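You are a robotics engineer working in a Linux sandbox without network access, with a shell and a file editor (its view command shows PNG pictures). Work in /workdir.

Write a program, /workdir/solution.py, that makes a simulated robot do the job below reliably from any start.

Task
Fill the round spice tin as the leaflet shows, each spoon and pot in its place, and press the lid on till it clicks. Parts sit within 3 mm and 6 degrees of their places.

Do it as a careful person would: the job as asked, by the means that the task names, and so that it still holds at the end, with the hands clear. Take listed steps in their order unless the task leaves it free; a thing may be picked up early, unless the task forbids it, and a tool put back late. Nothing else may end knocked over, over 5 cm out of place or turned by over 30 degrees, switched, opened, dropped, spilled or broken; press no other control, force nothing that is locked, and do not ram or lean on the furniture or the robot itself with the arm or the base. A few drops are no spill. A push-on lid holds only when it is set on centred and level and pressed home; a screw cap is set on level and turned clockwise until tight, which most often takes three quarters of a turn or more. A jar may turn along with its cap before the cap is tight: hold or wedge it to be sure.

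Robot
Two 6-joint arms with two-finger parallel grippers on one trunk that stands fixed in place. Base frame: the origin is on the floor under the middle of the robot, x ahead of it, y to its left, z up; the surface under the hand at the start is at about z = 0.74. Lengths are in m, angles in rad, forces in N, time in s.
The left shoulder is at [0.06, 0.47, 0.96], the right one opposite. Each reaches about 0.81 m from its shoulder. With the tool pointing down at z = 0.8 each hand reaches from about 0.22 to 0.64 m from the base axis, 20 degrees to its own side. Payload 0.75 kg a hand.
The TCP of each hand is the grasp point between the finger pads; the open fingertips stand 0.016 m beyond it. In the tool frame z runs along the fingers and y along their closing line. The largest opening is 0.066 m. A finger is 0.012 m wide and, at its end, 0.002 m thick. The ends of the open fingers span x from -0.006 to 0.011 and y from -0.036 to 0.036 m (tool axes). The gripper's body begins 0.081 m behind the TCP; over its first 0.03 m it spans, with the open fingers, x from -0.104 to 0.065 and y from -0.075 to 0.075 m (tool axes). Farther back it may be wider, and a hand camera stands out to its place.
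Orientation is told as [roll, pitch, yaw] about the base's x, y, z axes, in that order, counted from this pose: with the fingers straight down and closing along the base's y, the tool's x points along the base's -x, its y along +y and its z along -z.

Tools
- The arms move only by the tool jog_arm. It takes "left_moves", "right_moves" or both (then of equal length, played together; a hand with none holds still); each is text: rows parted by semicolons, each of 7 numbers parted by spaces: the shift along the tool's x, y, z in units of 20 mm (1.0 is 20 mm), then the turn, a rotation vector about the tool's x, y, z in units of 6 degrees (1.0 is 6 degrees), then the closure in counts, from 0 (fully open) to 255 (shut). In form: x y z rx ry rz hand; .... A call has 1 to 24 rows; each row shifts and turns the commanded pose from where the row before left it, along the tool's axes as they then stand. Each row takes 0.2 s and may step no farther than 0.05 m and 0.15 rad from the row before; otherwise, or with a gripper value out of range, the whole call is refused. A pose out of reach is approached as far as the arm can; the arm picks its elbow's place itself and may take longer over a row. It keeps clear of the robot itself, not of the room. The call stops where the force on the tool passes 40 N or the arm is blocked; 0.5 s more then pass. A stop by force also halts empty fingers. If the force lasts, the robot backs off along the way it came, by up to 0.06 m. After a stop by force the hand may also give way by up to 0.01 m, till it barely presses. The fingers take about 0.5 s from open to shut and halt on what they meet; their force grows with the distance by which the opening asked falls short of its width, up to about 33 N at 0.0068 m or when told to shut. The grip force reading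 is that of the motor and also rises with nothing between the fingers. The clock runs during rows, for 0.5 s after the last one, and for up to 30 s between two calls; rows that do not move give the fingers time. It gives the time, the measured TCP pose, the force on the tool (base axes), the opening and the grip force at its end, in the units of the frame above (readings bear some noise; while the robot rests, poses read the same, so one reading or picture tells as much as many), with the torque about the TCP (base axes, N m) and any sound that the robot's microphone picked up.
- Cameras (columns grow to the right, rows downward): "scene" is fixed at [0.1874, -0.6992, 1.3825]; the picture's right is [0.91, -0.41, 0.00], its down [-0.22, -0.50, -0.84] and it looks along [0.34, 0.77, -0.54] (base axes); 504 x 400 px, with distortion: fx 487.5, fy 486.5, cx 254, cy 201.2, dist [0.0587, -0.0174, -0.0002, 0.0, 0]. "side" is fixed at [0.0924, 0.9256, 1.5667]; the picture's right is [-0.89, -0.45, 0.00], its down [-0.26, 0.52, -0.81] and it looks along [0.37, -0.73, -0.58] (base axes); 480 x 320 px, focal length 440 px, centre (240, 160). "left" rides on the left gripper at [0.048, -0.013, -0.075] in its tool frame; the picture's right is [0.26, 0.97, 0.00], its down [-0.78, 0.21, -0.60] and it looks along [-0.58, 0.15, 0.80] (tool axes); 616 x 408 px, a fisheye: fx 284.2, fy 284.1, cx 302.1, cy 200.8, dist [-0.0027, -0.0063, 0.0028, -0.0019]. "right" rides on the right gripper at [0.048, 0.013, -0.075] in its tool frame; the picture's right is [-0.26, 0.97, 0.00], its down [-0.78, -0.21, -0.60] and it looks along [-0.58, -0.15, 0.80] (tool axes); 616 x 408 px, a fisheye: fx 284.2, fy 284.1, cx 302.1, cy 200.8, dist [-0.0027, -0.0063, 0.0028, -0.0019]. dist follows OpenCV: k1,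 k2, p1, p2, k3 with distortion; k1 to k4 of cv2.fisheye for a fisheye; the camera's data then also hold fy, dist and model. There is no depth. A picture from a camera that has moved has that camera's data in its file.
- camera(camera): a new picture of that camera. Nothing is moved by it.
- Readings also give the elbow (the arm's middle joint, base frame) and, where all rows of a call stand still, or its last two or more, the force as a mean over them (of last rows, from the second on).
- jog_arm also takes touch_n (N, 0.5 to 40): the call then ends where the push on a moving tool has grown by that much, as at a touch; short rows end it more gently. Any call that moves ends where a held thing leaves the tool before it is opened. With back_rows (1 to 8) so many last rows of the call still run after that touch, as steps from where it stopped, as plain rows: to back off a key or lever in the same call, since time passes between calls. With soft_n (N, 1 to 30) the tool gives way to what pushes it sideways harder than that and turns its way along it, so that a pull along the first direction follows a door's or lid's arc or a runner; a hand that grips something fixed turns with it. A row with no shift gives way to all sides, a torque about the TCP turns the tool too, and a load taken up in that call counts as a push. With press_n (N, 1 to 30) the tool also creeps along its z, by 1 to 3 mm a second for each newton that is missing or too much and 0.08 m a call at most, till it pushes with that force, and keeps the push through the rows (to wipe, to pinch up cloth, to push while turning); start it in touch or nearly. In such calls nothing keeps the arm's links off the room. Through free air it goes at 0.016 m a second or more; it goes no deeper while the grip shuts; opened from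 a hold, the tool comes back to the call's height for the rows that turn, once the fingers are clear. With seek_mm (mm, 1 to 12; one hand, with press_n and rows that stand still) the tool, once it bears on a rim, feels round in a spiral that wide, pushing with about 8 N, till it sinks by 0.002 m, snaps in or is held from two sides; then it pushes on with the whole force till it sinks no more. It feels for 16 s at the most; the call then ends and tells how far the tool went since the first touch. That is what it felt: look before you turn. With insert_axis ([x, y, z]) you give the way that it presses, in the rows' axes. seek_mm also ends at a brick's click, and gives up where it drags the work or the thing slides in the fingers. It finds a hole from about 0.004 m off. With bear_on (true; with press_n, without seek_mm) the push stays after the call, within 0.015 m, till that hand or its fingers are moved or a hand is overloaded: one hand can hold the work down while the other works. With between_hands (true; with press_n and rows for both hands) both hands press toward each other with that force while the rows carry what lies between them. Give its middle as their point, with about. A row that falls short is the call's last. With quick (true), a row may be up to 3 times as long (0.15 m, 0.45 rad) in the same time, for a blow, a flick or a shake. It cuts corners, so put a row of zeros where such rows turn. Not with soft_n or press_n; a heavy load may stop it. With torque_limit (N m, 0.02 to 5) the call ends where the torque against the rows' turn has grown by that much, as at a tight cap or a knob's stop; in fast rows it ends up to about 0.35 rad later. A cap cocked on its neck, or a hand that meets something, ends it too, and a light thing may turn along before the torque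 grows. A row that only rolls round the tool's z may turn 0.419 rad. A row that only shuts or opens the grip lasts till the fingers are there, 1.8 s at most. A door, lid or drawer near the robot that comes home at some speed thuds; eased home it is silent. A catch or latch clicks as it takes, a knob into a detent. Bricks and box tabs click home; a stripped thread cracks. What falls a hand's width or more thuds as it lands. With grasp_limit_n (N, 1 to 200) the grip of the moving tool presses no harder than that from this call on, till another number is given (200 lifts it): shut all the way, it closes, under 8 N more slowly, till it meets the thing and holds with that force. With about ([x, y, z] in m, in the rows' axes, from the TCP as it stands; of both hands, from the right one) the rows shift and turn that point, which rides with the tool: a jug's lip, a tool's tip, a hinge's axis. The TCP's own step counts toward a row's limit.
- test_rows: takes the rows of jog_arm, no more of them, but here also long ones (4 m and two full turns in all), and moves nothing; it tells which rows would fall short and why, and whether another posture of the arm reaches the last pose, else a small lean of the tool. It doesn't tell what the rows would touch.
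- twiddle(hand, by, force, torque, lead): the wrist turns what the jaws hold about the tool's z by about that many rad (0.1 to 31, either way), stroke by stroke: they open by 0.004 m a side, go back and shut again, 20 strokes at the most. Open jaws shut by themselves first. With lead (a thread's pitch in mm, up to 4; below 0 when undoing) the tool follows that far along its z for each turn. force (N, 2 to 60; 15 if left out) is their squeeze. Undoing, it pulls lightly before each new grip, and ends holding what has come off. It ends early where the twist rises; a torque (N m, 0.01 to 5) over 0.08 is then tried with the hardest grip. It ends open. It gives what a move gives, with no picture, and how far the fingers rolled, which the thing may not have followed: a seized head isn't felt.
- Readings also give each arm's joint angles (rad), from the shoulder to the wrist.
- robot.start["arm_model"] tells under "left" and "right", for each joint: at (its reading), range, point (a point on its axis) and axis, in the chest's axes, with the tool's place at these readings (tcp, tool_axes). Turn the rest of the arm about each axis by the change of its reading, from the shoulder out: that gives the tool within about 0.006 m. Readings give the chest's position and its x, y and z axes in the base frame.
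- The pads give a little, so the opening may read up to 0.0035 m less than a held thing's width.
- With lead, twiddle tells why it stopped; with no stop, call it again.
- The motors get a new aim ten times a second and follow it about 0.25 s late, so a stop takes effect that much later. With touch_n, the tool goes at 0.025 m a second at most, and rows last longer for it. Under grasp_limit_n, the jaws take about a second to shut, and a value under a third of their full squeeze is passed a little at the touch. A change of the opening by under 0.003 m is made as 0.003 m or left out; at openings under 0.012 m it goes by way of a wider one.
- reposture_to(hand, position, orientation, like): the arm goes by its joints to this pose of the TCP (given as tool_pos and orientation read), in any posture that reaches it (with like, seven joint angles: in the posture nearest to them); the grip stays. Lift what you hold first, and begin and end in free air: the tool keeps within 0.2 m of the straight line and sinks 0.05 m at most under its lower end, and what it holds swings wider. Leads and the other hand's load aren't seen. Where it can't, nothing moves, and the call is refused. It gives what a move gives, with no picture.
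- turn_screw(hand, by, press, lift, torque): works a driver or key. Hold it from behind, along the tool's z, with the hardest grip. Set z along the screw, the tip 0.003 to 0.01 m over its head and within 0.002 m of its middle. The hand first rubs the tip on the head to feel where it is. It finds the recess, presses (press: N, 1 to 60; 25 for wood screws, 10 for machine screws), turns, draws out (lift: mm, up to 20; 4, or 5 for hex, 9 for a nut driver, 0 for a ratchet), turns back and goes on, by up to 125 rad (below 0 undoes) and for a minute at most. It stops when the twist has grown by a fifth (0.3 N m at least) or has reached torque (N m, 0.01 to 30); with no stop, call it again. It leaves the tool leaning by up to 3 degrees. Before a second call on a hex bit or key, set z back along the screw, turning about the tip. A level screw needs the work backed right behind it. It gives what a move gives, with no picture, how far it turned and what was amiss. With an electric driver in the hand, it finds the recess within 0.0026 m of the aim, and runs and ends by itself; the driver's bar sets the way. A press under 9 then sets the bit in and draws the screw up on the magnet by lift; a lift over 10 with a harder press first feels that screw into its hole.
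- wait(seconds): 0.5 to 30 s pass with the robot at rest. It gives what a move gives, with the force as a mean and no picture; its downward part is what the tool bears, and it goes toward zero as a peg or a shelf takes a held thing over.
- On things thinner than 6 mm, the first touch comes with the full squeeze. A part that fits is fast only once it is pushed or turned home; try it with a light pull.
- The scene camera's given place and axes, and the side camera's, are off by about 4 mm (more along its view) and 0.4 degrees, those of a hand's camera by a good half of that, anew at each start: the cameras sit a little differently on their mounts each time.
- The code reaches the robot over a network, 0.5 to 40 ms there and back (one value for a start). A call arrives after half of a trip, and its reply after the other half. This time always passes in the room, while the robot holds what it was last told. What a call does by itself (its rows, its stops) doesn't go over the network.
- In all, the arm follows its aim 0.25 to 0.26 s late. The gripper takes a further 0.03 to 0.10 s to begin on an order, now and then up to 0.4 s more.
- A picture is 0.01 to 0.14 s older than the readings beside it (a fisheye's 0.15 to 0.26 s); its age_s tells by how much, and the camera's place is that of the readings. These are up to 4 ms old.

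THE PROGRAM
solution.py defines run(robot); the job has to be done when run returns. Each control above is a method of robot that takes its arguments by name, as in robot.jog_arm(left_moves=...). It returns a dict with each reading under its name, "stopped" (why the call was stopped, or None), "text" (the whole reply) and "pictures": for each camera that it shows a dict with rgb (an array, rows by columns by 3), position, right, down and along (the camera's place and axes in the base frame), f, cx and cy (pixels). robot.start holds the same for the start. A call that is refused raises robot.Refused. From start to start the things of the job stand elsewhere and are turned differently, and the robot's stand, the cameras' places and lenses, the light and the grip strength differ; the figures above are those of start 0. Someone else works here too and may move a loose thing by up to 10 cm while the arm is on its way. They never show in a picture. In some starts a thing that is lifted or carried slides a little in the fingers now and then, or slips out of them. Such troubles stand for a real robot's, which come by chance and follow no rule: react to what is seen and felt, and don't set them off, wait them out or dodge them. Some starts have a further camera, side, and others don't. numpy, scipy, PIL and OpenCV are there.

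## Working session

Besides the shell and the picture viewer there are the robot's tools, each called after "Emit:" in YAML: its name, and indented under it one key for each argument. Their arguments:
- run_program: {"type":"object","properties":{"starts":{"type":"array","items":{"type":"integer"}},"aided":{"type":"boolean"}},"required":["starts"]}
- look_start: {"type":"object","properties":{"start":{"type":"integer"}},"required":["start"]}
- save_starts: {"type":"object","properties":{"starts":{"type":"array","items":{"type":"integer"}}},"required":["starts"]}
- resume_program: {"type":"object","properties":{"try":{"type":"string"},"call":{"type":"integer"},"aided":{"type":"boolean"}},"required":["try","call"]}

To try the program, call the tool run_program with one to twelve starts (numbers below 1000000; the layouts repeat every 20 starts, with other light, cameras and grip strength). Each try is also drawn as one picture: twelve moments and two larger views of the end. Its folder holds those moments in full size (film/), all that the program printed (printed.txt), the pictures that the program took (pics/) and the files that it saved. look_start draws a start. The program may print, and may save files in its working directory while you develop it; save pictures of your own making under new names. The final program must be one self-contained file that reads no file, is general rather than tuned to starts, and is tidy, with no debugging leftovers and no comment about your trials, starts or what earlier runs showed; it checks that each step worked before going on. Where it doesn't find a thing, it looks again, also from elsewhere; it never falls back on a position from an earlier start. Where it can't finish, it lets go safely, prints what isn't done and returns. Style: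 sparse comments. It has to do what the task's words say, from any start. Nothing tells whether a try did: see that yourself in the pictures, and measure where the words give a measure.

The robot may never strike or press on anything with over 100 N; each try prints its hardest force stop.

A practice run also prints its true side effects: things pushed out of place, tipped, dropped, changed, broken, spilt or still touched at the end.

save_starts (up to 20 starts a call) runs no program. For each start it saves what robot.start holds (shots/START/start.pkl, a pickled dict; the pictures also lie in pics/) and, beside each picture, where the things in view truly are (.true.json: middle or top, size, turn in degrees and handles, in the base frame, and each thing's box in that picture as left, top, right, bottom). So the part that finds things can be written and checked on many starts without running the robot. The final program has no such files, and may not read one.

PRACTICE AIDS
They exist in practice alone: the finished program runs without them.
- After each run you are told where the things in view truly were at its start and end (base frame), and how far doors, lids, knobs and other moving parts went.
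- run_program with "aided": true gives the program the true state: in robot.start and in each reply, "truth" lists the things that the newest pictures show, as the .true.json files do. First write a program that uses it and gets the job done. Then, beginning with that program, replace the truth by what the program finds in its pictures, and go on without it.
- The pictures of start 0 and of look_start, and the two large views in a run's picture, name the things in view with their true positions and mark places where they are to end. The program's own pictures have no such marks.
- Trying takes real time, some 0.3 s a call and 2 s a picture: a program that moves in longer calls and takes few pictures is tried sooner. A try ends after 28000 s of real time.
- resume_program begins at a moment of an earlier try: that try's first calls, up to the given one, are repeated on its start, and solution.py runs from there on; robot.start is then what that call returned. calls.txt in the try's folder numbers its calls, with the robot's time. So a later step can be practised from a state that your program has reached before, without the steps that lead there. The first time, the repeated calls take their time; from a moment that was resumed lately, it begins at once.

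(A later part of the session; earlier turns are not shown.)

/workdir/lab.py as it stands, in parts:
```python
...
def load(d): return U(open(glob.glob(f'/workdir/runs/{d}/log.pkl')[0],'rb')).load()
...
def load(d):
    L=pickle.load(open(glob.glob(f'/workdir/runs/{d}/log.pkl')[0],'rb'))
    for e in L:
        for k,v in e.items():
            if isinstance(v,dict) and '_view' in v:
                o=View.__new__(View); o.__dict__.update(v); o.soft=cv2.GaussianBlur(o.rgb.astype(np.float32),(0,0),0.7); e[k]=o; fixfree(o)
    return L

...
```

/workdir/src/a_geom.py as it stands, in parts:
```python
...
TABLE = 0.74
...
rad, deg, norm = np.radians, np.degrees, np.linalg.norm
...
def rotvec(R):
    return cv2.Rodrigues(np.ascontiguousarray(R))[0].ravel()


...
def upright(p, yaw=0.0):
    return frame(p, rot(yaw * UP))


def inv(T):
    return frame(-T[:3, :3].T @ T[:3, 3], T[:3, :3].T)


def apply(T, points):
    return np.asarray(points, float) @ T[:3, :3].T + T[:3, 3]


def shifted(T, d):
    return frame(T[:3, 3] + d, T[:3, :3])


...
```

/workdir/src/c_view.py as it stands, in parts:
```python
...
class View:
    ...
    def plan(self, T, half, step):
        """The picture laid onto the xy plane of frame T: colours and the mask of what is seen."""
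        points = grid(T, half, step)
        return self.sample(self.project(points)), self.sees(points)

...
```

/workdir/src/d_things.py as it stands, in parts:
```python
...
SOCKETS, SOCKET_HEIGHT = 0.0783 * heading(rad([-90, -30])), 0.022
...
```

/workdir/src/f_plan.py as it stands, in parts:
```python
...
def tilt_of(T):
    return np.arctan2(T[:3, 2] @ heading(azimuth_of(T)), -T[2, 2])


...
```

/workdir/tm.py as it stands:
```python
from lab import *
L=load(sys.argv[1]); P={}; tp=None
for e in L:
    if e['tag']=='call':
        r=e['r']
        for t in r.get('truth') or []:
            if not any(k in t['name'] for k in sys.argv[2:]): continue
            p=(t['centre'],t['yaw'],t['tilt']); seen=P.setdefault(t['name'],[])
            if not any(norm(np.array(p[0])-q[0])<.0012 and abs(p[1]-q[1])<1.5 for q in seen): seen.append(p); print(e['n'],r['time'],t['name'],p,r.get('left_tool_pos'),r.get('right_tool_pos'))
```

```bash
cd /workdir && python3 lv.py 022_start0 t 156 2000 | grep -v "fit .* pot" | cut -c1-200 | head -90
```

```text
157 # 106 fit spoon 0.58/36 n8 [651.2 127.8 747.8] yaw -82 lean 0.8 d [-2.7  2.1 -0.2] | err [ 1.1  7.2 -0.2] yaw -86 tilt 0
160 # 108 gripped 0.0054
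161 # 108 PLAN spoon left merit -5.4 tilt 53 az -44 -> -90
162 # 108 MSG turn 20 merit -4.8 az -71
169 # 113 fit spoon 0.73/32 n10 [359.4 -80.6 826.1] yaw -64 lean 17.8 d [-3.1 -2.2 -0.1] | err [4.4 2.  2.6] yaw -65 tilt 15
179 # 120 fit spoon 0.65/57 n10 [ 396.  -190.1  780.5] yaw -65 lean 3.3 d [ 1.4 -2.3 -2. ] | err [5.2 2.5 0.5] yaw -66 tilt 3
190 # 129 tin 0.45/156 [ 428.  -113.1  739.5] yaw -85 lean 0.3 | err [ 6.1  2.9 -0.5] yaw -86 tilt 0
191 # 129 fit spoon 0.59/26 n5 [ 392.7 -182.7  753.3] yaw -66 lean 2.1 d [-0.8 -0.1  0. ] | err [4.6 3.4 0.2] yaw -67 tilt 1
192 # 129 down [-0.3 -0.   8.7] lean 2.1
212 # 145 fit spoon 0.63/81 n8 [ 393.4 -184.5  743.6] yaw -66 lean 0.4 d [-0.2  0.   0.7] | err [ 5.4  0.7 -0.4] yaw -67 tilt 0
213 # 145 SITS spoon [-0.1  0.2  0.7] [-0.4  0.1 19.4]
214 # 145 PLAN square right merit -3.0 tilt 41 az -90 -> -90
220 # 149 fit spoon 0.58/33 n8 [ 393.4 -184.9  743.9] yaw -63 lean 0.5 d [-0.2  0.3  0.2] | err [ 5.3  0.4 -0.1] yaw -67 tilt 0
221 # 149 SITS spoon [-0.4  0.5  0.2] [-0.4 -0.4 21.6]
226 # 153 tin 0.47/41 [ 427.5 -113.3  741.9] yaw -85 lean 0.4 | err [6.6 2.6 1.9] yaw -86 tilt 0
227 # 153 fit spoon 0.61/35 n8 [ 394.8 -184.1  745.3] yaw -66 lean 2.0 d [ 0.8 -0.   0.6] | err [6.2 1.7 1.2] yaw -67 tilt 0
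228 # 153 SITS spoon [0.1 0.8 0.6] [-2.1 -1.2 19. ]
232 # 156 gripped 0.0043
236 # 158 MSG stem [0.4 1.6]
254 # 172 fit spoon 0.64/84 n8 [ 393.2 -184.7  743.8] yaw -84 lean 0.6 d [-0.1 -0.1  0.9] | err [ 5.3  2.  -0.2] yaw -85 tilt 0
255 # 172 SITS spoon [-0.1 -0.2  0.9] [0.4 0.  1.5]
256 # 172 PLAN spoon left merit -5.4 tilt 53 az -44 -> -91
262 # 177 fit spoon 0.73/27 n8 [654.5  54.  748.1] yaw -85 lean 0.2 d [-5.9 -1.2  0.1] | err [4.5 4.9 0.1] yaw -85 tilt 0
269 # 183 fit spoon 0.73/45 n8 [653.9  53.2 748.6] yaw -84 lean 1.2 d [-0.6 -0.8  0.5] | err [3.5 4.7 0.6] yaw -85 tilt 0
274 # 187 gripped 0.0067
275 # 187 MSG turn 0 merit -3.4 az -91
281 # 191 fit spoon 0.82/36 n10 [354.7 -70.2 818.1] yaw -85 lean 8.0 d [-2.6 -4.9 -7.3] | err [ 5.6  3.8 -5.2] yaw -92 tilt 20
291 # 198 fit spoon 0.54/47 n10 [ 348.  -119.2  788.4] yaw -86 lean 7.3 d [-0.6  5.   5. ] | err [ 4.8  3.8 -0.8] yaw -94 tilt 14
303 # 207 fit spoon 0.52/23 n5 [ 349.1 -119.3  751.4] yaw -84 lean 2.0 d [ 0.9 -0.9  0. ] | err [ 4.1  4.1 -0.6] yaw -91 tilt 4
304 # 207 down [0.5 0.3 6.3] lean 2.0
324 # 223 fit spoon 0.67/87 n8 [ 349.2 -120.4  743.8] yaw -90 lean 4.1 d [ 0.1 -0.7  1.2] | err [ 4.9  1.5 -0.3] yaw -91 tilt 5
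325 # 223 SITS spoon [ 0.6 -2.4  1.1] [ 3.6  1.3 -4.5]
326 # 223 PLAN square right merit -4.0 tilt 19 az 96 -> 96
331 # 226 fit spoon 0.45/21 n8 [ 349.1 -120.5  743.8] yaw -91 lean 3.8 d [ 0.3 -0.3 -0.1] | err [ 4.8  1.5 -0.2] yaw -91 tilt 5
332 # 226 SITS spoon [ 0.8 -1.9 -0.2] [ 3.5  1.2 -5.3]
339 # 231 fit spoon 0.60/31 n8 [ 348.9 -120.7  744.4] yaw -90 lean 3.4 d [ 0.2 -0.4  0.2] | err [4.6 1.5 0.3] yaw -91 tilt 5
340 # 231 SITS spoon [ 0.7 -1.8  0.2] [ 3.2  1.2 -4.7]
343 # 233 gripped 0.0062
347 # 235 MSG stem [ 6.3 -4.5]
366 # 250 fit spoon 0.71/96 n8 [ 345.2 -119.1  743.8] yaw -86 lean 3.7 d [0.  0.3 1.1] | err [ 5.2  1.8 -0.3] yaw -86 tilt 5
367 # 250 SITS spoon [-0.1  2.   1.1] [-3.8 -0.2  0.5]
368 # 250 PLAN square left merit -3.9 tilt 41 az -90 -> -90
375 # 255 fit spoon 0.49/27 n8 [ 345.3 -118.2  743.5] yaw -86 lean 2.3 d [-0.2  0.1 -0.2] | err [ 5.6  2.  -0.5] yaw -86 tilt 5
376 # 255 SITS spoon [ 0.1  1.1 -0.2] [-2.2  0.6 -0.3]
382 # 259 fit spoon 0.60/34 n8 [ 344.8 -118.4  743.6] yaw -78 lean 2.5 d [-0.5  0.1  0.1] | err [ 5.7  1.7 -0.4] yaw -86 tilt 5
383 # 259 SITS spoon [0.2 1.  0.1] [-1.8  1.7  7.9]
385 # 260 gripped 0.0049
389 # 262 MSG stem [3.  1.1]
410 # 279 fit spoon 0.64/83 n8 [ 343.4 -118.9  743.7] yaw -84 lean 0.4 d [ 0.  -0.1  0.9] | err [ 5.3  1.9 -0.3] yaw -85 tilt 0
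411 # 279 SITS spoon [-0.1 -0.1  0.9] [ 0.2 -0.3  2.1]
412 # 279 PLAN salt pot left merit -1.0 tilt 40 az 60 -> -66
426 # 290 gripped 0.0489
427 # 290 MSG turn 320 merit -0.3 az -67
448 # 304 down [ 0.7  1.2 -0.5] lean 1.8
455 # 308 SITS salt pot [-0.3 -1.1 -0.4] [ -0.6  -1.1 -40.9]
456 # 308 PLAN cardamom pot right merit -1.4 tilt 28 az 150 -> 34
472 # 321 gripped 0.0486
473 # 321 MSG turn 320 merit -0.2 az 25
498 # 341 tin 0.47/45 [ 420.5 -113.   740.3] yaw -87 lean 0.7 | err [5.2 2.9 0.3] yaw -87 tilt 0
500 # 341 down [0.1 0.3 1.1] lean 1.1
507 # 345 SITS cardamom pot [-0.8 -0.9  1.2] [  1.    0.4 -38. ]
508 # 345 PLAN turmeric pot right merit -2.3 tilt 36 az 110 -> -47
523 # 357 gripped 0.0489
524 # 357 MSG turn 280 merit -0.9 az -56
550 # 376 down [ 0.7 -0.2  0.9] lean 0.4
557 # 380 SITS turmeric pot [ 0.4 -0.   0.6] [  0.1   0.1 -80.4]
558 # 380 PLAN chilli pot right merit -4.4 tilt 36 az 50 -> -116
571 # 390 gripped 0.0486
572 # 390 MSG turn 280 merit -3.6 az -115
593 # 404 down [ 0.1 -1.2  0.4] lean 0.5
600 # 408 SITS chilli pot [-0.1 -0.9  0.9] [ -0.1  -0.1 -79.4]
601 # 408 PLAN coriander pot left merit -5.7 tilt 44 az 50 -> -57
616 # 420 gripped 0.0486
617 # 420 MSG turn 350 merit -5.1 az -47
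629 # 429 tin 0.41/74 [ 419.9 -114.8  739.9] yaw -87 lean 0.1 | err [ 6.   3.2 -0.1] yaw -87 tilt 0
638 # 436 tin 0.38/59 [ 420.7 -114.6  740.1] yaw -87 lean 0.4 | err [6.6 3.3 0.1] yaw -87 tilt 0
640 # 436 down [ 0.3 -0.8  1.6] lean 0.9
645 # 440 tin 0.47/133 [ 418.5 -115.4  740.4] yaw -87 lean 0.4 | err [5.4 3.7 0.4] yaw -87 tilt 0
647 # 440 SITS coriander pot [-0.  -0.3  1.4] [ -0.3   0.1 -11.7]
648 # 440 PLAN pepper pot left merit -2.8 tilt 32 az -90 -> -67
660 # 449 gripped 0.0486
661 # 449 MSG turn 110 merit -2.5 az -67
683 # 466 tin 0.43/117 [ 419.6 -117.4  739.9] yaw -86 lean 0.6 | err [ 6.6  2.4 -0.1] yaw -86 tilt 0
685 # 466 down [-0.  -0.7  8.4] lean 1.6
698 # 476 tin 0.44/61 [ 420.7 -117.7  739.1] yaw -86 lean 0.6 | err [ 7.6  2.1 -0.9] yaw -86 tilt 0
700 # 476 down [-1.1  1.3  2. ] lean 0.9
705 # 480 tin 0.48/179 [ 419.7 -117.4  740.2] yaw -86 lean 0.3 | err [6.6 2.6 0.2] yaw -86 tilt 0
707 # 480 SITS pepper pot [-0.7 -0.7  1. ] [ -0.6   0.3 109.4]
708 # 480 PLAN cumin pot left merit -1.6 tilt 40 az 30 -> -86
722 # 491 gripped 0.0486
```

View /workdir/runs/022_start18/film.png

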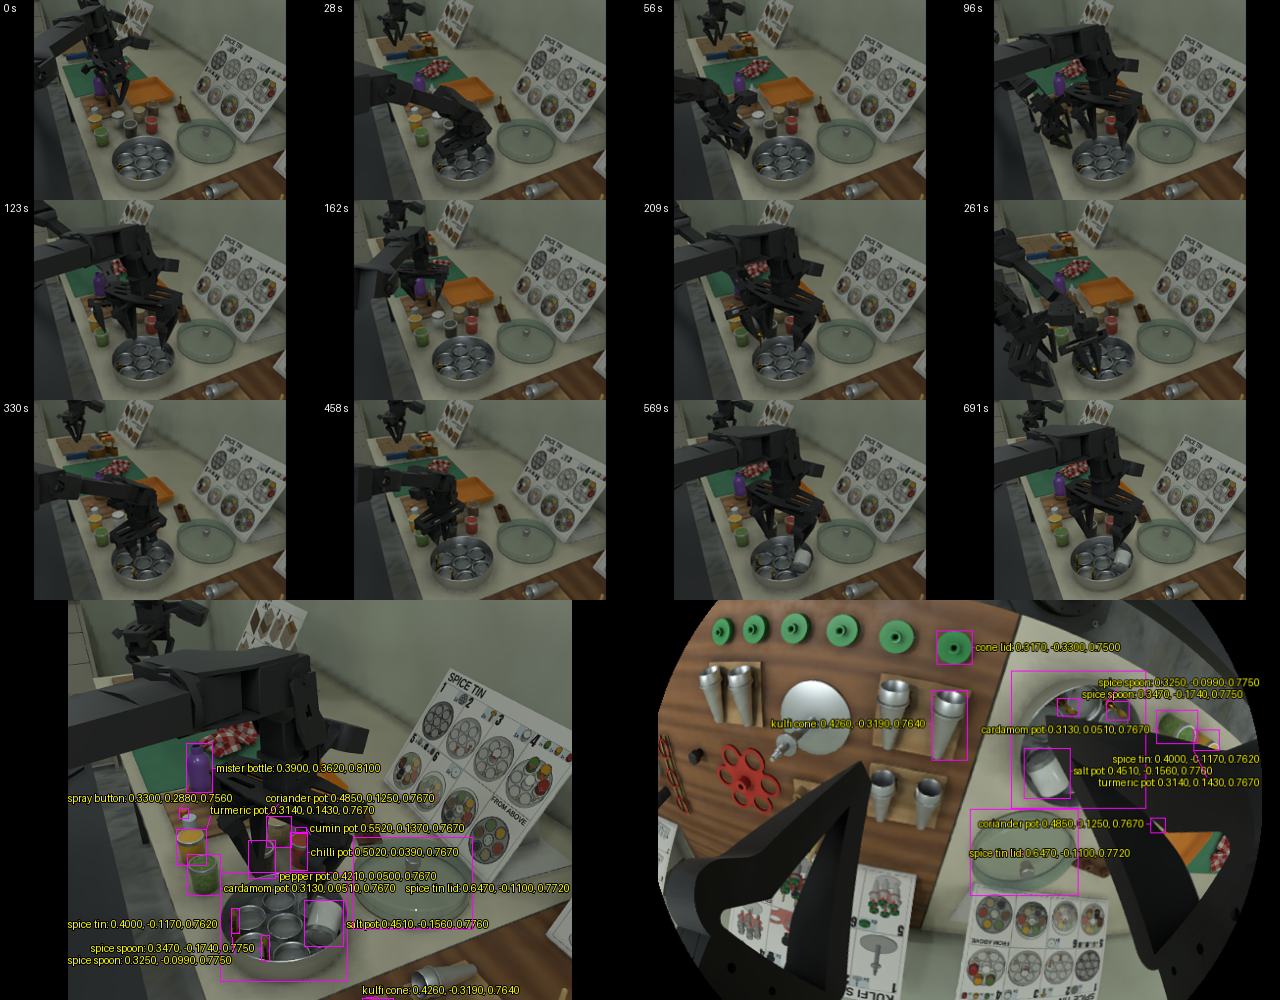

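```bash
cd /workdir && python3 - <<'E'
from lab import *
L=load('022_start18')
for i,e in enumerate(L):
    if e['tag']=='call' and 296<=e['n']<=309:
        r=e['r']; h='left'
        t=[t for t in r.get('truth',[]) if t['name']=='salt pot']
        print(i,e['n'],e['name'],len(e['kw'].get('left_moves','').split(';')),round(r.get('time',0),1),np.array(r.get(h+'_tool_pos',0))*1e3,r.get(h+'_opening'),r.get(h+'_gripper_force'),r.get('heard'),r.get('stopped'),[(x['centre'],x['tilt']) for x in t])
    if e['tag'] in('plan','gripped','msg') and i>430: print(e['tag'],{k:(v if not hasattr(v,'shape') else '') for k,v in e.items()})
    if e['tag']=='call' and e['n']==307: print(e['r']['text'])
E
python3 lv.py 022_start0 t 722 800 | cut -c1-200; python3 lv.py 022_start9 t 156 2000 | grep -E "SITS spoon|MSG|PLAN sq|PLAN spoon|fit spoon .* n8" | cut -c1-170 | head -70
```

```text
432 296 jog_arm 7 481.1 [394.5 127.7 789.7] 0.0607 0.1 None None [([0.399, 0.13, 0.767], 0)]
433 297 wait 1 482.1 [394.6 127.5 789.6] 0.0607 0.0 None None [([0.399, 0.13, 0.767], 0)]
434 298 camera 1 0 0.0 None None None None [([0.399, 0.13, 0.767], 0)]
436 299 jog_arm 2 483.1 [397.1 126.8 789.2] 0.0607 0.1 None None [([0.399, 0.13, 0.767], 0)]
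437 300 jog_arm 5 484.9 [397.4 126.5 789. ] 0.0488 30.9 None None [([0.399, 0.13, 0.767], 0)]
gripped {'tag': 'gripped', 'name': 'salt pot', 'opening': 0.0488, 'held': ''}
msg {'tag': 'msg', 'text': 'turn 320 merit -0.5 az -73'}
440 301 jog_arm 7 486.8 [397.2 126.2 809.8] 0.0488 31.3 None None [([0.399, 0.129, 0.788], 0)]
441 302 jog_arm 24 492.1 [395.9 -31.4 870.8] 0.0488 30.1 None None [([0.399, -0.026, 0.845], 1)]
442 303 jog_arm 17 496.0 [388.1 -95.2 868.1] 0.0488 30.6 None None [([0.389, -0.091, 0.842], 0)]
443 304 wait 1 497.0 [388.6 -95.2 868.1] 0.0488 30.6 None None [([0.389, -0.091, 0.842], 0)]
444 305 camera 1 0 0.0 None None None None [([0.389, -0.091, 0.842], 0)]
447 306 jog_arm 7 499.2 [ 397.4 -119.5  871.1] 0.0488 30.9 None None [([0.399, -0.116, 0.845], 0)]
448 307 jog_arm 6 501.0 [ 397.1 -124.6  839.2] 0.0 24.5 None stopped in row 4 (left hand): the held thing left the tool; the commanded pose is now the measured one [([0.451, -0.156, 0.776], 107)]
time: 501.0
left_tool_pos: [0.3971, -0.1246, 0.8392]
left_orientation: [-0.005, -0.654, -1.256]
left_force: [-2.0, 2.5, -0.4]
left_ft_torque: [-0.17, -0.08, 0.05]
left_opening: 0.0
left_gripper_force: 24.5
left_joint angles: [1.011, 0.949, 0.0, 0.922, 0.255, 0.649, -0.403]
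left_elbow: [0.208, 0.234, 1.086]
right_tool_pos: [0.3204, -0.3273, 1.0446]
right_orientation: [0.124, 0.044, 0.44]
right_force: [1.0, 0.0, 1.1]
right_ft_torque: [0.06, -0.02, 0.01]
right_opening: 0.0273
right_gripper_force: 0.0
right_joint angles: [0.419, -0.176, 0.0, 1.824, 0.122, 1.541, -0.026]
right_elbow: [0.0649, -0.468, 1.2659]
left joints allow a turn about the tool's z of: [2.618, -3.491]
chest position: [-0.0, -0.0002, 0.9601]
chest axes: [[1.0, 0.0, 0.0], [0.0, 1.0, 0.0], [0.0, 0.0, 1.0]]
stopped in row 4 (left hand): the held thing left the tool; the commanded pose is now the measured one
msg {'tag': 'msg', 'text': 'the left arm was stopped: stopped in row 4 (left hand): the held thing left the tool; the commanded pose is now the measured one'}
450 308 jog_arm 10 503.5 [ 396.4 -125.6  892. ] 0.0 24.3 None None [([0.451, -0.156, 0.776], 107)]
msg {'tag': 'msg', 'text': 'the salt pot has slipped out'}
452 309 jog_arm 24 508.8 [ 383.1  235.1 1046.4] 0.066 0.1 None None [([0.451, -0.156, 0.776], 107)]
msg {'tag': 'msg', 'text': 'the salt pot was not found'}
msg {'tag': 'msg', 'text': 'the salt pot was not found'}
msg {'tag': 'msg', 'text': 'the salt pot was not found'}
722 # 491 gripped 0.0486
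723 # 491 MSG turn 330 merit -0.6 az -87
730 # 496 fit cumin pot 0.62/71 n27 [414.3 -50.7 813.2] yaw -116 lean 0.8 d [ 0.2 -1.3 -3.8] | err [5.4 3.  0.2] yaw -24 tilt 1
736 # 500 fit cumin pot 0.66/75 n27 [416.2 -53.9 774.9] yaw -117 lean 0.4 d [-0.1  0.1  0. ] | err [ 5.3  2.9 -0.1] yaw -25 tilt 0
748 # 511 tin 0.49/78 [ 419.2 -116.6  739.4] yaw -87 lean 1.2 | err [ 6.2  2.9 -0.6] yaw -86 tilt 0
749 # 511 fit cumin pot 0.72/82 n27 [415.5 -52.5 744.5] yaw -117 lean 1.5 d [ 0.3 -0.   0.1] | err [ 5.4  2.8 -0.5] yaw -25 tilt 2
750 # 511 down [0.1 1.1 0.1] lean 1.6
755 # 515 tin 0.44/185 [ 419.2 -117.5  739.3] yaw -87 lean 0.4 | err [ 6.3  2.4 -0.7] yaw -86 tilt 0
756 # 515 fit cumin pot 0.75/85 n8 [415.5 -53.8 743.8] yaw -117 lean 0.5 d [ 0.2 -0.8  1.2] | err [ 5.4  2.4 -0.2] yaw -25 tilt 0
757 # 515 SITS cumin pot [ 0.1 -0.5  1.2] [ -0.8  -0.4 -30.7]
773 # 527 fit spoon 0.53/65 n8 [ 384.8 -187.5  743.8] yaw -84 lean 5.7 d [0.1 0.2 1.7] | err [ 4.8  1.3 -0.4] yaw -84 tilt 7
774 # 527 SITS spoon [-2.4  0.2  1.6] [-0.  -5.5  2.4]
778 # 527 fit spoon 0.53/48 n8 [ 341.3 -122.6  741.8] yaw -89 lean 1.4 d [-0.1 -0.1 -0.3] | err [ 5.4  1.6 -2.2] yaw -85 tilt 0
779 # 527 SITS spoon [ 0.1 -0.7 -0.3] [ 1.2  0.4 -2.2]
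783 # 527 fit salt pot 0.71/244 n8 [ 419.3 -117.3  743.7] yaw -126 lean 1.1 d [-0.2  0.3  1.2] | err [ 6.   2.3 -0.3] yaw -41 tilt 0
784 # 527 SITS salt pot [-0.4  0.1  1.2] [  1.   -0.2 -39.4]
788 # 527 fit cardamom pot 0.70/175 n8 [473.7 -82.7 743.8] yaw -125 lean 0.5 d [ 0.3 -0.9  0.9] | err [ 6.5  2.1 -0.2] yaw -39 tilt 0
789 # 527 SITS cardamom pot [ 0.1 -0.8  0.9] [  0.1  -0.1 -39. ]
793 # 527 fit turmeric pot 0.66/206 n8 [ 478.  -145.4  743.1] yaw -166 lean 0.9 d [0.6 0.9 0.8] | err [ 5.9  2.2 -0.9] yaw -57 tilt 0
794 # 527 SITS turmeric pot [0.5 0.6 0.8] [  0.7   0.7 -79.8]
798 # 527 fit chilli pot 0.72/223 n8 [ 423.9 -182.7  742.9] yaw -165 lean 0.7 d [ 0.2 -0.7  0.8] | err [ 6.7  2.  -1.1] yaw -75 tilt 0
799 # 527 SITS chilli pot [ 0.  -0.9  0.8] [  0.6   0.3 -78.3]
161 # 111 fit spoon 0.67/40 n8 [674.9 123.8 747.8] yaw -74 lean 1.0 d [-1.8  0.6 -0.2] | err [-2.3 -1.7 -0.3] yaw -75 tilt 0
166 # 115 fit spoon 0.71/45 n8 [674.1 124.  747.1] yaw -74 lean 0.8 d [-0.8  0.2 -0.6] | err [-2.9 -1.6 -0.9] yaw -75 tilt 0
171 # 118 MSG drew the rest
172 # 118 MSG turn 10 merit -4.3 az -82
222 # 155 fit spoon 0.67/91 n8 [ 381.  -178.9  743.8] yaw -85 lean 3.9 d [-0.   0.4  1.2] | err [-2.9 -0.8 -0.3] yaw -86 tilt 5
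223 # 155 SITS spoon [0.  2.2 1.1] [-4.   0.2  1.6]
224 # 155 PLAN square right merit -3.0 tilt 11 az 94 -> 94
229 # 158 fit spoon 0.74/35 n8 [ 381.2 -178.9  743.1] yaw -86 lean 4.7 d [0.1 0.5 0.2] | err [-2.8 -0.4 -1. ] yaw -86 tilt 5
230 # 158 SITS spoon [0.1 2.6 0.1] [-4.8  0.1  0.8]
236 # 162 fit spoon 0.65/33 n8 [ 380.7 -179.4  744.6] yaw -85 lean 4.2 d [-0.1  0.4  0.6] | err [-3.1 -1.1  0.5] yaw -86 tilt 5
237 # 162 SITS spoon [0.1 2.3 0.5] [-4.3  0.5  1.6]
244 # 166 MSG stem [2.9 4.3]
262 # 180 fit spoon 0.62/84 n8 [ 373.2 -179.7  743.7] yaw -88 lean 4.6 d [ 0.5 -0.1  1. ] | err [-2.3 -1.9 -0.4] yaw -87 tilt 6
263 # 180 SITS spoon [ 2.6 -0.3  0.9] [0.5 4.7 1.5]
264 # 180 PLAN square right merit -3.0 tilt 11 az 91 -> 91
269 # 183 fit spoon 0.61/25 n8 [ 373.  -179.4  743.2] yaw -86 lean 5.1 d [0.2 0.2 0.1] | err [-2.3 -1.4 -0.9] yaw -87 tilt 6
270 # 183 SITS spoon [2.5 0.2 0. ] [0.  5.2 3.4]
276 # 187 fit spoon 0.47/23 n8 [ 372.8 -179.7  744. ] yaw -88 lean 5.0 d [0.1 0.1 0.2] | err [-2.5 -1.5 -0.1] yaw -87 tilt 6
277 # 187 SITS spoon [2.4 0.2 0.1] [-0.3  5.1  1.5]
284 # 191 MSG stem [8. 0.]
302 # 205 fit spoon 0.66/84 n8 [ 365.1 -178.8  743.8] yaw -90 lean 0.4 d [0. 0. 1.] | err [-2.  -1.7 -0.2] yaw -90 tilt 0
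303 # 205 SITS spoon [-0.1  0.1  1. ] [-0.2 -0.3  2. ]
304 # 205 PLAN spoon left merit -8.6 tilt 53 az -43 -> -87
310 # 210 fit spoon 0.74/34 n8 [683.9  84.  748. ] yaw -73 lean 0.5 d [-0.6  0.5 -0. ] | err [-2.1 -2.7 -0. ] yaw -74 tilt 0
315 # 214 fit spoon 0.68/43 n8 [683.9  83.8 747.2] yaw -74 lean 1.6 d [ 0.1 -0.2 -0.8] | err [-1.2 -3.6 -0.8] yaw -74 tilt 0
319 # 216 MSG turn 340 merit -4.1 az -117
395 # 272 fit spoon 0.65/89 n8 [ 326.7 -109.1  744. ] yaw -113 lean 0.7 d [-0.3 -0.1  1.5] | err [-2.2 -0.8  0. ] yaw -112 tilt 0
396 # 272 SITS spoon [-0.2  0.2  1.5] [ -0.7  -0.1 -20.5]
397 # 272 PLAN square right merit -4.2 tilt 19 az 90 -> 90
402 # 275 fit spoon 0.60/30 n8 [ 327.1 -109.   742.6] yaw -113 lean 1.5 d [0.  0.1 0.2] | err [-2.  -0.2 -1.4] yaw -112 tilt 0
403 # 275 SITS spoon [0.1 0.7 0.1] [ -1.3  -0.1 -20.7]
409 # 279 fit spoon 0.64/36 n8 [ 326.3 -109.5  743.6] yaw -114 lean 1.6 d [-0.4  0.1  0.5] | err [-2.4 -0.7 -0.4] yaw -112 tilt 0
410 # 279 SITS spoon [-0.1  0.8  0.5] [ -1.6   0.4 -22.4]
416 # 282 MSG the tin is not where it was
422 # 286 MSG turn 0 merit -2.8 az 89
470 # 321 fit spoon 0.67/88 n8 [ 320.5 -108.   743.8] yaw -93 lean 0.3 d [-0.1 -0.   1.4] | err [-1.5 -1.2 -0.2] yaw -92 tilt 0
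471 # 321 SITS spoon [-0.1 -0.2  1.4] [ 0.3 -0.  -0.4]
486 # 331 MSG turn 340 merit -0.4 az -73
537 # 367 MSG turn 330 merit -0.2 az 18
592 # 407 MSG turn 300 merit -0.7 az -61
636 # 436 MSG turn 20 merit -3.1 az -32
685 # 470 MSG turn 350 merit -4.8 az -52
727 # 499 MSG the pepper pot is not where it was
793 # 544 MSG turn 40 merit -2.9 az -71
843 # 579 MSG turn 340 merit -0.5 az -91
889 # 611 fit spoon 0.55/71 n8 [ 359.7 -183.6  743.9] yaw -92 lean 4.7 d [ 0.2 -0.2  1.7] | err [-3.6 -1.8 -0.2] yaw -91 tilt 5
890 # 611 SITS spoon [-1.7 -1.1  1.6] [ 2.  -4.3  0.7]
894 # 611 fit spoon 0.54/44 n8 [ 322.9 -114.1  742.7] yaw -91 lean 0.2 d [-0.2  0.   0.5] | err [-2.1 -0.  -1.3] yaw -92 tilt 0
895 # 611 SITS spoon [-0.2  0.1  0.5] [-0.2  0.1  1.1]
931 # 611 PLAN square left merit -inf tilt 10 az -92 -> -92
932 # 611 MSG no grip was found to turn the spoon
983 # 646 PLAN square left merit -inf tilt 10 az -92 -> -92
984 # 646 MSG no grip was found to turn the spoon
1037 # 683 PLAN square left merit -inf tilt 10 az -92 -> -92
1038 # 683 MSG no grip was found to turn the spoon
```

```bash
cd /workdir && cat > sl.py <<'E'
# when spoons in sockets change their tilt, and when the tin moves, with the plan in force
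from lab import *
for d in sys.argv[1:]:
    L=load(d); print(d); last={}; plan=''; tin0=None; prev=None
    for i,e in enumerate(L):
        if e['tag']=='plan': plan=e['name']+' '+e['h'][0]
        if e['tag']=='gripped': plan+='*'
        if e['tag']=='call' and e['r'].get('truth'):
            r=e['r']; TR=r['truth']; tin=[t for t in TR if t['name']=='spice tin']
            if not tin: continue
            T=upright([*tin[0]['centre'][:2],TABLE],rad(tin[0]['yaw'])); out=''
            if tin0 is not None and norm((T-tin0)[:2,3])>.0025: out+=' tin moved %s'%((T-tin0)[:2,3]*1e3); tin0=T
            if tin0 is None: tin0=T
            for t in TR:
                if t['name']=='spice spoon':
                    p=apply(inv(T),t['centre']); k=norm(SOCKETS[:,:2]-p[:2],axis=1).argmin()
                    if norm(SOCKETS[k,:2]-p[:2])<.006 and p[2]<.038:
                        if abs(last.get(k,-9)-t['tilt'])>=2: out+=' %s tilt %d'%('AB'[k],t['tilt']); last[k]=t['tilt']
            h='left' if 'left_moves' in e['kw'] else 'right'
            if out: print('  ',i,'#',e['n'],plan,h[0],'z%.0f'%(np.array(r.get(h+'_tool_pos',[0,0,0]))[2]*1e3),'o%.0f'%(1e3*r.get(h+'_opening',0)),out)
E
python3 sl.py 022_start0 022_start1 022_start9; python3 -c "
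from lab import *
L=load('022_start0'); print([t for e in L[-20:] if e['tag']=='call' for t in e['r'].get('truth',[]) if 'spoon' in t['name']][:1])"
```

```text
022_start0
   195 # 132 spoon l l z807 o27  B tilt 0
   231 # 156 square r r z801 o4  B tilt 4
   237 # 159 square r* r z801 o4  B tilt 2
   238 # 160 square r* r z801 o27  B tilt 0
   307 # 210 spoon l* l z809 o27  A tilt 5
   342 # 233 square r r z797 o6  tin moved [-4.  0.] B tilt 7
   348 # 236 square r* r z796 o6  A tilt 3
   350 # 238 square r* r z797 o27  A tilt 5
   391 # 264 square l* l z806 o5  A tilt 3
   393 # 266 square l* l z806 o27  tin moved [-3.  0.] A tilt 0
   641 # 437 coriander pot l* l z796 o57  tin moved [-2. -3.]
022_start1
   11 # 11  r z845 o66  tin moved [-34. -10.]
   209 # 142 spoon l l z800 o7  B tilt 3
   212 # 145 spoon l l z799 o27  B tilt 1
   245 # 166 square r r z795 o5  tin moved [-3.  0.] B tilt 7
   251 # 169 square r* r z795 o5  B tilt 4
   255 # 173 square r* r z795 o27  B tilt 0
   394 # 262 spoon l* l z800 o6  A tilt 1
   868 # 563 lid r* r z853 o0  tin moved [ 3. -1.]
022_start9
   204 # 141 spoon l* r z1043 o66  B tilt 1
   205 # 142 spoon l* l z794 o27  B tilt 5
   239 # 164 square r r z795 o5  tin moved [-5. -1.] B tilt 8
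   245 # 167 square r* r z796 o5  B tilt 5
   279 # 189 square r r z795 o5  tin moved [-5. -2.] B tilt 8
   285 # 192 square r* r z798 o5  B tilt 2
   286 # 193 square r* r z798 o27  B tilt 0
   376 # 257 spoon l* l z797 o5  A tilt 1
   411 # 280 square r r z801 o6  tin moved [-8.  1.] A tilt 4
   454 # 309 square r* r z802 o27  A tilt 0
   560 # 386 cardamom pot r* r z807 o49  tin moved [ 3. -1.]
   712 # 490 coriander pot l* l z791 o57  B tilt 4
   861 # 593 cumin pot l* l z807 o48  tin moved [-1. -4.]
[{'name': 'spice spoon', 'centre': [0.377, -0.189, 0.775], 'size': [0.02, 0.008, 0.062], 'yaw': -84.0, 'tilt': 7, 'foot_top_z': [0.744, 0.807]}]
```

```bash
cd /workdir && cat > an53.py <<'E'
from lab import *
np.set_printoptions(precision=1)
for d in sys.argv[1:]:
    L=load(d); H=None
    for i,e in enumerate(L):
        if e['tag']=='plan': plan=e
        if e['tag']=='gripped' and e['name']=='spoon':
            H=shifted(e['held'],[0,-apply(e['held'],[0,0,.051])[1],0]); o=e['opening']; n=0
            print(d,i,plan['name'],plan['h'],'tilt %.0f'%deg(tilt_of(plan['start'])),'open %.1f'%(o*1e3),'convex side on tool y: %+.0f'%H[1,1],'grip pt in tool',apply(e['held'],[0,0,.051])*1e3)
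        if e['tag']=='fit' and e['name']=='spoon' and e.get('low')==0 and H is not None and e['w'].q is not e['v'].q and n<1:
            n+=1; D=inv(H)@inv(e['v'].tool)@e['T']
            print('     two-view: foot',D[:3,3]*1e3,'bowl',(apply(D,[0,0,.051])-[0,0,.051])*1e3,'rot',deg(rotvec(D[:3,:3])))
E
python3 an53.py 017_start0 017_start3 021_start0 021_start2 021_start3 022_start0 022_start1 022_start9 022_start18
```

```text
017_start0 170 spoon left tilt 52 open 5.4 convex side on tool y: +1 grip pt in tool [ 2.8 -0.8  0.4]
     two-view: foot [ 3.  -0.1 -1.1] bowl [ 0.1 -0.6 -1.2] rot [ 0.6 -3.3 -0.2]
017_start0 229 square right tilt 20 open 5.4 convex side on tool y: -1 grip pt in tool [2.2 0.5 0.3]
017_start0 258 spoon left tilt 32 open 3.8 convex side on tool y: +1 grip pt in tool [ 1.8  1.1 -2.5]
     two-view: foot [-2.7 -1.7  2.6] bowl [-2.9 -0.4  2.5] rot [-1.5 -0.2 -0.2]
017_start0 320 square right tilt 16 open 5.4 convex side on tool y: -1 grip pt in tool [ 0.  -1.1 -0.5]
017_start3 178 spoon left tilt 56 open 6.7 convex side on tool y: +1 grip pt in tool [ 0.5 -2.2  0.7]
     two-view: foot [ 1.2 -0.3  0.8] bowl [ 3.4 -1.9  0.7] rot [ 1.8  2.5 -0.6]
017_start3 252 square right tilt 12 open 5.6 convex side on tool y: +1 grip pt in tool [ 2.1 -0.2  0.3]
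017_start3 279 spoon left tilt 32 open 4.8 convex side on tool y: -1 grip pt in tool [ 4.6 -0.3  2.5]
021_start0 179 spoon left tilt 52 open 4.3 convex side on tool y: +1 grip pt in tool [5.3 1.4 2.1]
     two-view: foot [1.8 0.3 0.2] bowl [-5.5  0.  -0.3] rot [ 0.3 -8.2  0.4]
021_start0 243 square right tilt 24 open 6.5 convex side on tool y: -1 grip pt in tool [-1.4 -1.   2.2]
021_start0 271 square right tilt 20 open 5.4 convex side on tool y: -1 grip pt in tool [1.8 4.  0.5]
021_start0 298 spoon left tilt 32 open 13.8 convex side on tool y: +1 grip pt in tool [5.5 0.2 1.9]
     two-view: foot [-0.3 -1.5  4.4] bowl [-1.2 -1.9  4.4] rot [ 0.5 -1.1  0. ]
021_start2 173 spoon left tilt 48 open 3.5 convex side on tool y: +1 grip pt in tool [ 3.1 -0.5 -0. ]
     two-view: foot [-1.8 -1.8 -0.2] bowl [-5.9  0.  -0.4] rot [-2.1 -4.6  0.9]
021_start2 240 square right tilt 24 open 4.9 convex side on tool y: -1 grip pt in tool [ 1.2 -1.1  0.4]
021_start2 269 square right tilt 20 open 4.9 convex side on tool y: -1 grip pt in tool [ 5.   5.5 -0.1]
021_start2 295 square right tilt 20 open 4.9 convex side on tool y: -1 grip pt in tool [3.7 4.  1. ]
021_start2 322 spoon left tilt 24 open 14.0 convex side on tool y: +1 grip pt in tool [ 1.3 -0.1  0.2]
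     two-view: foot [ 4.4 -0.   1.3] bowl [-1.7 -2.6  0.8] rot [ 3.  -6.8 -1.1]
021_start3 182 spoon left tilt 56 open 5.6 convex side on tool y: +1 grip pt in tool [3.3 0.  0.7]
     two-view: foot [ 3.5 -0.3 -0.2] bowl [ 0.1 -0.4 -0.3] rot [ 0.1 -3.9  0.3]
021_start3 249 square right tilt 12 open 5.6 convex side on tool y: +1 grip pt in tool [ 2.3 -0.7 -0.8]
021_start3 279 spoon left tilt 32 open 4.1 convex side on tool y: +1 grip pt in tool [ 5.  -1.9  1.1]
     two-view: foot [-0.6 -1.4  2.7] bowl [-4.6 -1.2  2.5] rot [-0.2 -4.4  0.4]
021_start3 417 square right tilt 12 open 5.6 convex side on tool y: -1 grip pt in tool [ 0.8 -1.8 -0.2]
021_start3 447 square right tilt 12 open 5.2 convex side on tool y: -1 grip pt in tool [3.3 3.5 0.7]
022_start0 160 spoon left tilt 57 open 5.4 convex side on tool y: +1 grip pt in tool [ 2.3 -0.   0.6]
     two-view: foot [ 3.4 -3.4 -1.3] bowl [-0.2 -0.6 -1.5] rot [-3.2 -4.   1.4]
022_start0 232 square right tilt 41 open 4.3 convex side on tool y: +1 grip pt in tool [ 4.4 -0.5 -2.1]
022_start0 274 spoon left tilt 53 open 6.7 convex side on tool y: +1 grip pt in tool [ 1.1 -0.5  0.2]
     two-view: foot [ 0.5 -4.1 -1.2] bowl [ 1.1 -2.  -1.3] rot [-2.3  0.7  1.5]
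022_start0 343 square right tilt 16 open 6.2 convex side on tool y: -1 grip pt in tool [7.5 1.1 1.5]
022_start0 385 square left tilt 41 open 4.9 convex side on tool y: +1 grip pt in tool [4.8 0.1 0.1]
022_start1 172 spoon left tilt 57 open 6.8 convex side on tool y: +1 grip pt in tool [ 1.1 -0.4  1. ]
     two-view: foot [ 0.7 -4.7  0.4] bowl [ 3.9 -1.4  0.1] rot [-3.8  3.6  1.6]
022_start1 246 square right tilt 4 open 5.2 convex side on tool y: -1 grip pt in tool [ 2.3  0.3 -0.4]
022_start1 359 spoon left tilt 49 open 5.6 convex side on tool y: +1 grip pt in tool [2.9 0.1 1.8]
     two-view: foot [ 1.1 -3.2  1.2] bowl [ 1.  -0.2  1.1] rot [-3.4 -0.1  0.6]
022_start9 168 spoon left tilt 57 open 5.5 convex side on tool y: +1 grip pt in tool [ 3.3 -0.9  1.6]
     two-view: foot [ 0.5 -3.7  4.4] bowl [-3.   0.3  4.1] rot [-4.5 -3.8  1.3]
022_start9 240 square right tilt 4 open 5.3 convex side on tool y: -1 grip pt in tool [-1.3  0.  -2. ]
022_start9 280 square right tilt 4 open 5.2 convex side on tool y: -1 grip pt in tool [ 3.  -3.8 -2.5]
022_start9 318 spoon left tilt 53 open 5.2 convex side on tool y: +1 grip pt in tool [4.7 0.6 1.7]
     two-view: foot [ 2.9 -2.5  3.3] bowl [-2.5 -0.1  3. ] rot [-2.8 -6.1  1.2]
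022_start9 412 square right tilt 16 open 6.2 convex side on tool y: -1 grip pt in tool [ 4.3 -0.5  2.4]
     two-view: foot [ 0.8 -4.5  0.7] bowl [ 2.7 -0.6  0.5] rot [-4.4  2.   0.1]
022_start18 171 spoon left tilt 48 open 15.8 convex side on tool y: -0 grip pt in tool [ 3.  -0.4  0.1]
     two-view: foot [-0.3  1.4 -2.3] bowl [ 0.2  0.9 -2.3] rot [0.6 0.5 0. ]
022_start18 287 square right tilt 8 open 5.4 convex side on tool y: -1 grip pt in tool [ 3.4  1.9 -1.4]
022_start18 329 square right tilt 4 open 5.3 convex side on tool y: -1 grip pt in tool [ 3.7  2.5 -2.4]
022_start18 370 spoon left tilt 52 open 15.8 convex side on tool y: +0 grip pt in tool [1.4 0.7 0.1]
     two-view: foot [-1.1  2.8 -3. ] bowl [-0.3  2.4 -3. ] rot [ 0.5  0.8 -0.3]
```

```bash
cd /workdir && python3 lv.py 022_start1 t 156 2000 | grep -v "fit .* pot" | grep -v "SITS .* pot" | grep -E "^(1[5-9][0-9]|2[0-9][0-9]|8[3-9][0-9]) " | cut -c1-170 | head -60; python3 lv.py 022_start9 t 318 396 | cut -c1-170;  python3 tm.py 022_start9 'pepper pot'
```

```text
157 # 105 PLAN spoon left merit -5.3 tilt 57 az -50 -> -89
164 # 111 fit spoon 0.73/37 n8 [677.2 138.9 747.3] yaw -84 lean 1.6 d [-1.1  1.9 -0.7] | err [-6.3  4.6 -0.7] yaw -87 tilt 0
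169 # 115 fit spoon 0.71/44 n8 [676.8 138.7 746. ] yaw -84 lean 1.3 d [-0.4 -0.2 -1.3] | err [-6.4  4.3 -2. ] yaw -87 tilt 0
172 # 117 gripped 0.0068
173 # 117 PLAN spoon left merit -9.1 tilt 56 az -29 -> -24
176 # 119 MSG drew the rest
177 # 119 MSG turn 0 merit -2.4 az -89
184 # 124 fit spoon 0.77/33 n10 [312.7 -92.9 819.4] yaw -83 lean 10.2 d [-3.8 -5.6 -6.5] | err [-2.   1.9 -4. ] yaw -88 tilt 23
195 # 132 fit spoon 0.60/52 n10 [ 315.8 -202.3  787.5] yaw -83 lean 7.9 d [-0.5  5.6  4.9] | err [-2.6  1.5  0.2] yaw -89 tilt 11
205 # 141 tin 0.47/64 [ 345.6 -129.4  740.7] yaw -84 lean 0.3 | err [-2.5  2.7  0.7] yaw -84 tilt 0
207 # 141 fit spoon 0.58/25 n5 [ 314.2 -202.1  750.7] yaw -84 lean 0.5 d [-0.  -0.9  0. ] | err [-1.9  2.2  0.7] yaw -90 tilt 3
208 # 141 down [ 0.5 -0.5  6.9] lean 0.6
229 # 158 fit spoon 0.68/89 n8 [ 314.4 -201.9  743.7] yaw -91 lean 0.1 d [0.6 0.  1. ] | err [-2.6  0.1 -0.3] yaw -90 tilt 0
230 # 158 SITS spoon [0.7 0.  1. ] [ 0.   0.2 -6.5]
231 # 158 PLAN square right merit -3.0 tilt 11 az 96 -> 96
236 # 161 fit spoon 0.64/28 n8 [ 314.  -201.8  743.5] yaw -90 lean 0.6 d [0.3 0.  0.2] | err [-2.7  0.4 -0.5] yaw -90 tilt 0
237 # 161 SITS spoon [0.5 0.3 0.2] [-0.6  0.4 -6.2]
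243 # 165 fit spoon 0.63/32 n8 [ 313.9 -201.8  743.8] yaw -89 lean 0.4 d [0.4 0.1 0.3] | err [-2.9  0.3 -0.2] yaw -90 tilt 0
244 # 165 SITS spoon [0.6 0.2 0.3] [-0.4  0.4 -5.4]
246 # 166 gripped 0.0052
250 # 168 MSG stem [3.9 0.8]
271 # 185 fit spoon 0.70/93 n8 [ 309.8 -203.4  744.3] yaw -83 lean 0.2 d [ 0.  -0.   0.9] | err [-2.2  0.5  0.3] yaw -83 tilt 0
272 # 185 SITS spoon [ 0.  -0.2  0.9] [0.4 0.  1.7]
273 # 185 PLAN spoon left merit -7.3 tilt 53 az -44 -> -90
279 # 190 fit spoon 0.11/5 n8 [671.3  94.  747.8] yaw -47 lean 3.4 d [-10.   -2.   -0.2] | err [-5.2 -0.1 -0.2] yaw -90 tilt 0
280 # 190 MSG the spoon is not where it was
834 # 540 fit lid 0.52/72 n27 [ 324.9 -100.9  815.6] yaw -55 lean 3.7 d [ 0.6 -1.3 -0.1] | err [-1.6 -0.9 -0.5] yaw 32 tilt 4
840 # 544 fit lid 0.50/69 n27 [ 345.7 -132.6  801.2] yaw -55 lean 0.6 d [-0.7  1.2 -0.1] | err [-3.   0.4 -0.8] yaw 31 tilt 1
848 # 550 fit lid 0.55/54 n27 [ 344.5 -132.9  775.7] yaw -55 lean 1.8 d [-0.3  0.4  0.2] | err [-2.1  0.9 -1.3] yaw 32 tilt 1
849 # 550 down [-0.7 -0.9  2.2] lean 1.8
855 # 554 fit lid 0.52/68 n1 [ 344.6 -132.6  774.2] yaw -55 lean 0.1 d [-0.6  0.1 -0.5] | err [-2.4  0.4 -0.8] yaw 32 tilt 0
856 # 554 SITS lid [-0.6 -0.1 -0.5] [ 0.4  0.1 30.2]
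862 # 558 fit lid 0.64/76 n1 [ 346.7 -131.9  774.1] yaw -53 lean 2.6 d [ 0.8  1.  -0.1] | err [ 1.   1.7 -1. ] yaw 32 tilt 0
863 # 558 SITS lid [ 2.   1.4 -0.1] [-0.2  2.6 31.8]
868 # 563 jog_arm right 925.2 None [ 356.4 -125.6  853.2] [-2.  -2.  16.1] 0.0 []
874 # 567 fit lid 0.44/46 n1 [ 349.7 -132.2  770.8] yaw -54 lean 0.5 d [ 3.8  0.5 -3.7] | err [ 1.9  0.9 -3.2] yaw 32 tilt 0
875 # 567 MSG the lid is not in its place
318 # 216 gripped 0.0052
319 # 216 MSG turn 340 merit -4.1 az -117
325 # 220 fit spoon 0.49/21 n10 [362.9 -49.2 815. ] yaw -112 lean 7.4 d [-6.7 -9.5 -6. ] | err [-2.9 -4.5 -8.3] yaw -111 tilt 13
335 # 227 fit spoon 0.61/53 n10 [ 329.9 -101.1  784.5] yaw -111 lean 3.6 d [3.8 7.9 6.8] | err [-1.9  0.  -0.6] yaw -111 tilt 4
353 # 242 fit spoon 0.52/23 n5 [ 330.  -107.7  758.5] yaw -111 lean 4.3 d [1.2 3.7 0.1] | err [-1.4  0.   3.4] yaw -111 tilt 1
354 # 242 down [-0.8  1.  15.3] lean 4.3
362 # 247 fit spoon 0.72/63 n10 [ 328.  -110.9  782.5] yaw -111 lean 1.2 d [-1.2 -3.5 -0.1] | err [-1.4 -0.2 -1.5] yaw -111 tilt 1
374 # 256 fit spoon 0.59/26 n5 [ 327.5 -110.3  751.2] yaw -111 lean 3.8 d [-0.6 -1.   0.1] | err [-2.   1.2 -0.9] yaw -111 tilt 1
375 # 256 down [0.6 0.2 8.4] lean 3.8
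395 # 272 fit spoon 0.65/89 n8 [ 326.7 -109.1  744. ] yaw -113 lean 0.7 d [-0.3 -0.1  1.5] | err [-2.2 -0.8  0. ] yaw -112 tilt 0
1 0.8 pepper pot ([0.405, 0.046, 0.767], 82.0, 0) [0.2781, 0.0828, 1.0698] [0.3261, -0.1376, 1.0457]
497 815.9 pepper pot ([0.466, 0.045, 0.767], 82.0, 0) [0.3292, 0.3312, 1.0429] [0.4032, 0.0516, 0.8408]
498 816.9 pepper pot ([0.501, 0.044, 0.767], 81.0, 0) [0.3289, 0.3313, 1.0433] [0.4031, 0.0515, 0.8403]
545 887.3 pepper pot ([0.499, 0.045, 0.79], 82.0, 0) [0.503, 0.0499, 0.812] [0.3296, -0.3273, 1.0443]
546 891.4 pepper pot ([0.344, -0.077, 0.841], 30.0, 1) [0.3474, -0.0745, 0.8633] [0.3295, -0.3274, 1.0445]
549 894.0 pepper pot ([0.346, -0.077, 0.845], 30.0, 1) [0.3492, -0.0748, 0.8675] [0.3295, -0.3274, 1.0446]
550 895.7 pepper pot ([0.346, -0.079, 0.797], 30.0, 1) [0.3502, -0.0762, 0.8191] [0.3295, -0.3274, 1.0447]
553 898.1 pepper pot ([0.345, -0.076, 0.797], 30.0, 2) [0.3487, -0.0733, 0.8189] [0.3294, -0.3274, 1.0448]
554 899.0 pepper pot ([0.347, -0.079, 0.8], 30.0, 1) [0.3504, -0.0768, 0.8222] [0.3294, -0.3274, 1.0448]
555 900.8 pepper pot ([0.346, -0.078, 0.787], 30.0, 1) [0.3495, -0.076, 0.8095] [0.3292, -0.3272, 1.0449]
557 902.7 pepper pot ([0.348, -0.08, 0.787], 30.0, 1) [0.3515, -0.077, 0.8095] [0.3292, -0.3272, 1.045]
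558 903.6 pepper pot ([0.346, -0.08, 0.786], 30.0, 1) [0.3504, -0.077, 0.809] [0.3292, -0.3273, 1.045]
561 907.5 pepper pot ([0.347, -0.079, 0.773], 30.0, 1) [0.3507, -0.0765, 0.796] [0.3291, -0.3273, 1.0451]
564 910.2 pepper pot ([0.346, -0.079, 0.771], 29.0, 0) [0.3507, -0.0764, 0.7953] [0.3291, -0.3273, 1.0452]
593 952.9 pepper pot ([0.347, -0.08, 0.771], 29.0, 0) [0.4088, -0.0495, 0.8071] [0.329, -0.3275, 1.0459]
594 953.9 pepper pot ([0.348, -0.081, 0.771], 29.0, 0) [0.4078, -0.0481, 0.7977] [0.329, -0.3275, 1.0459]
```

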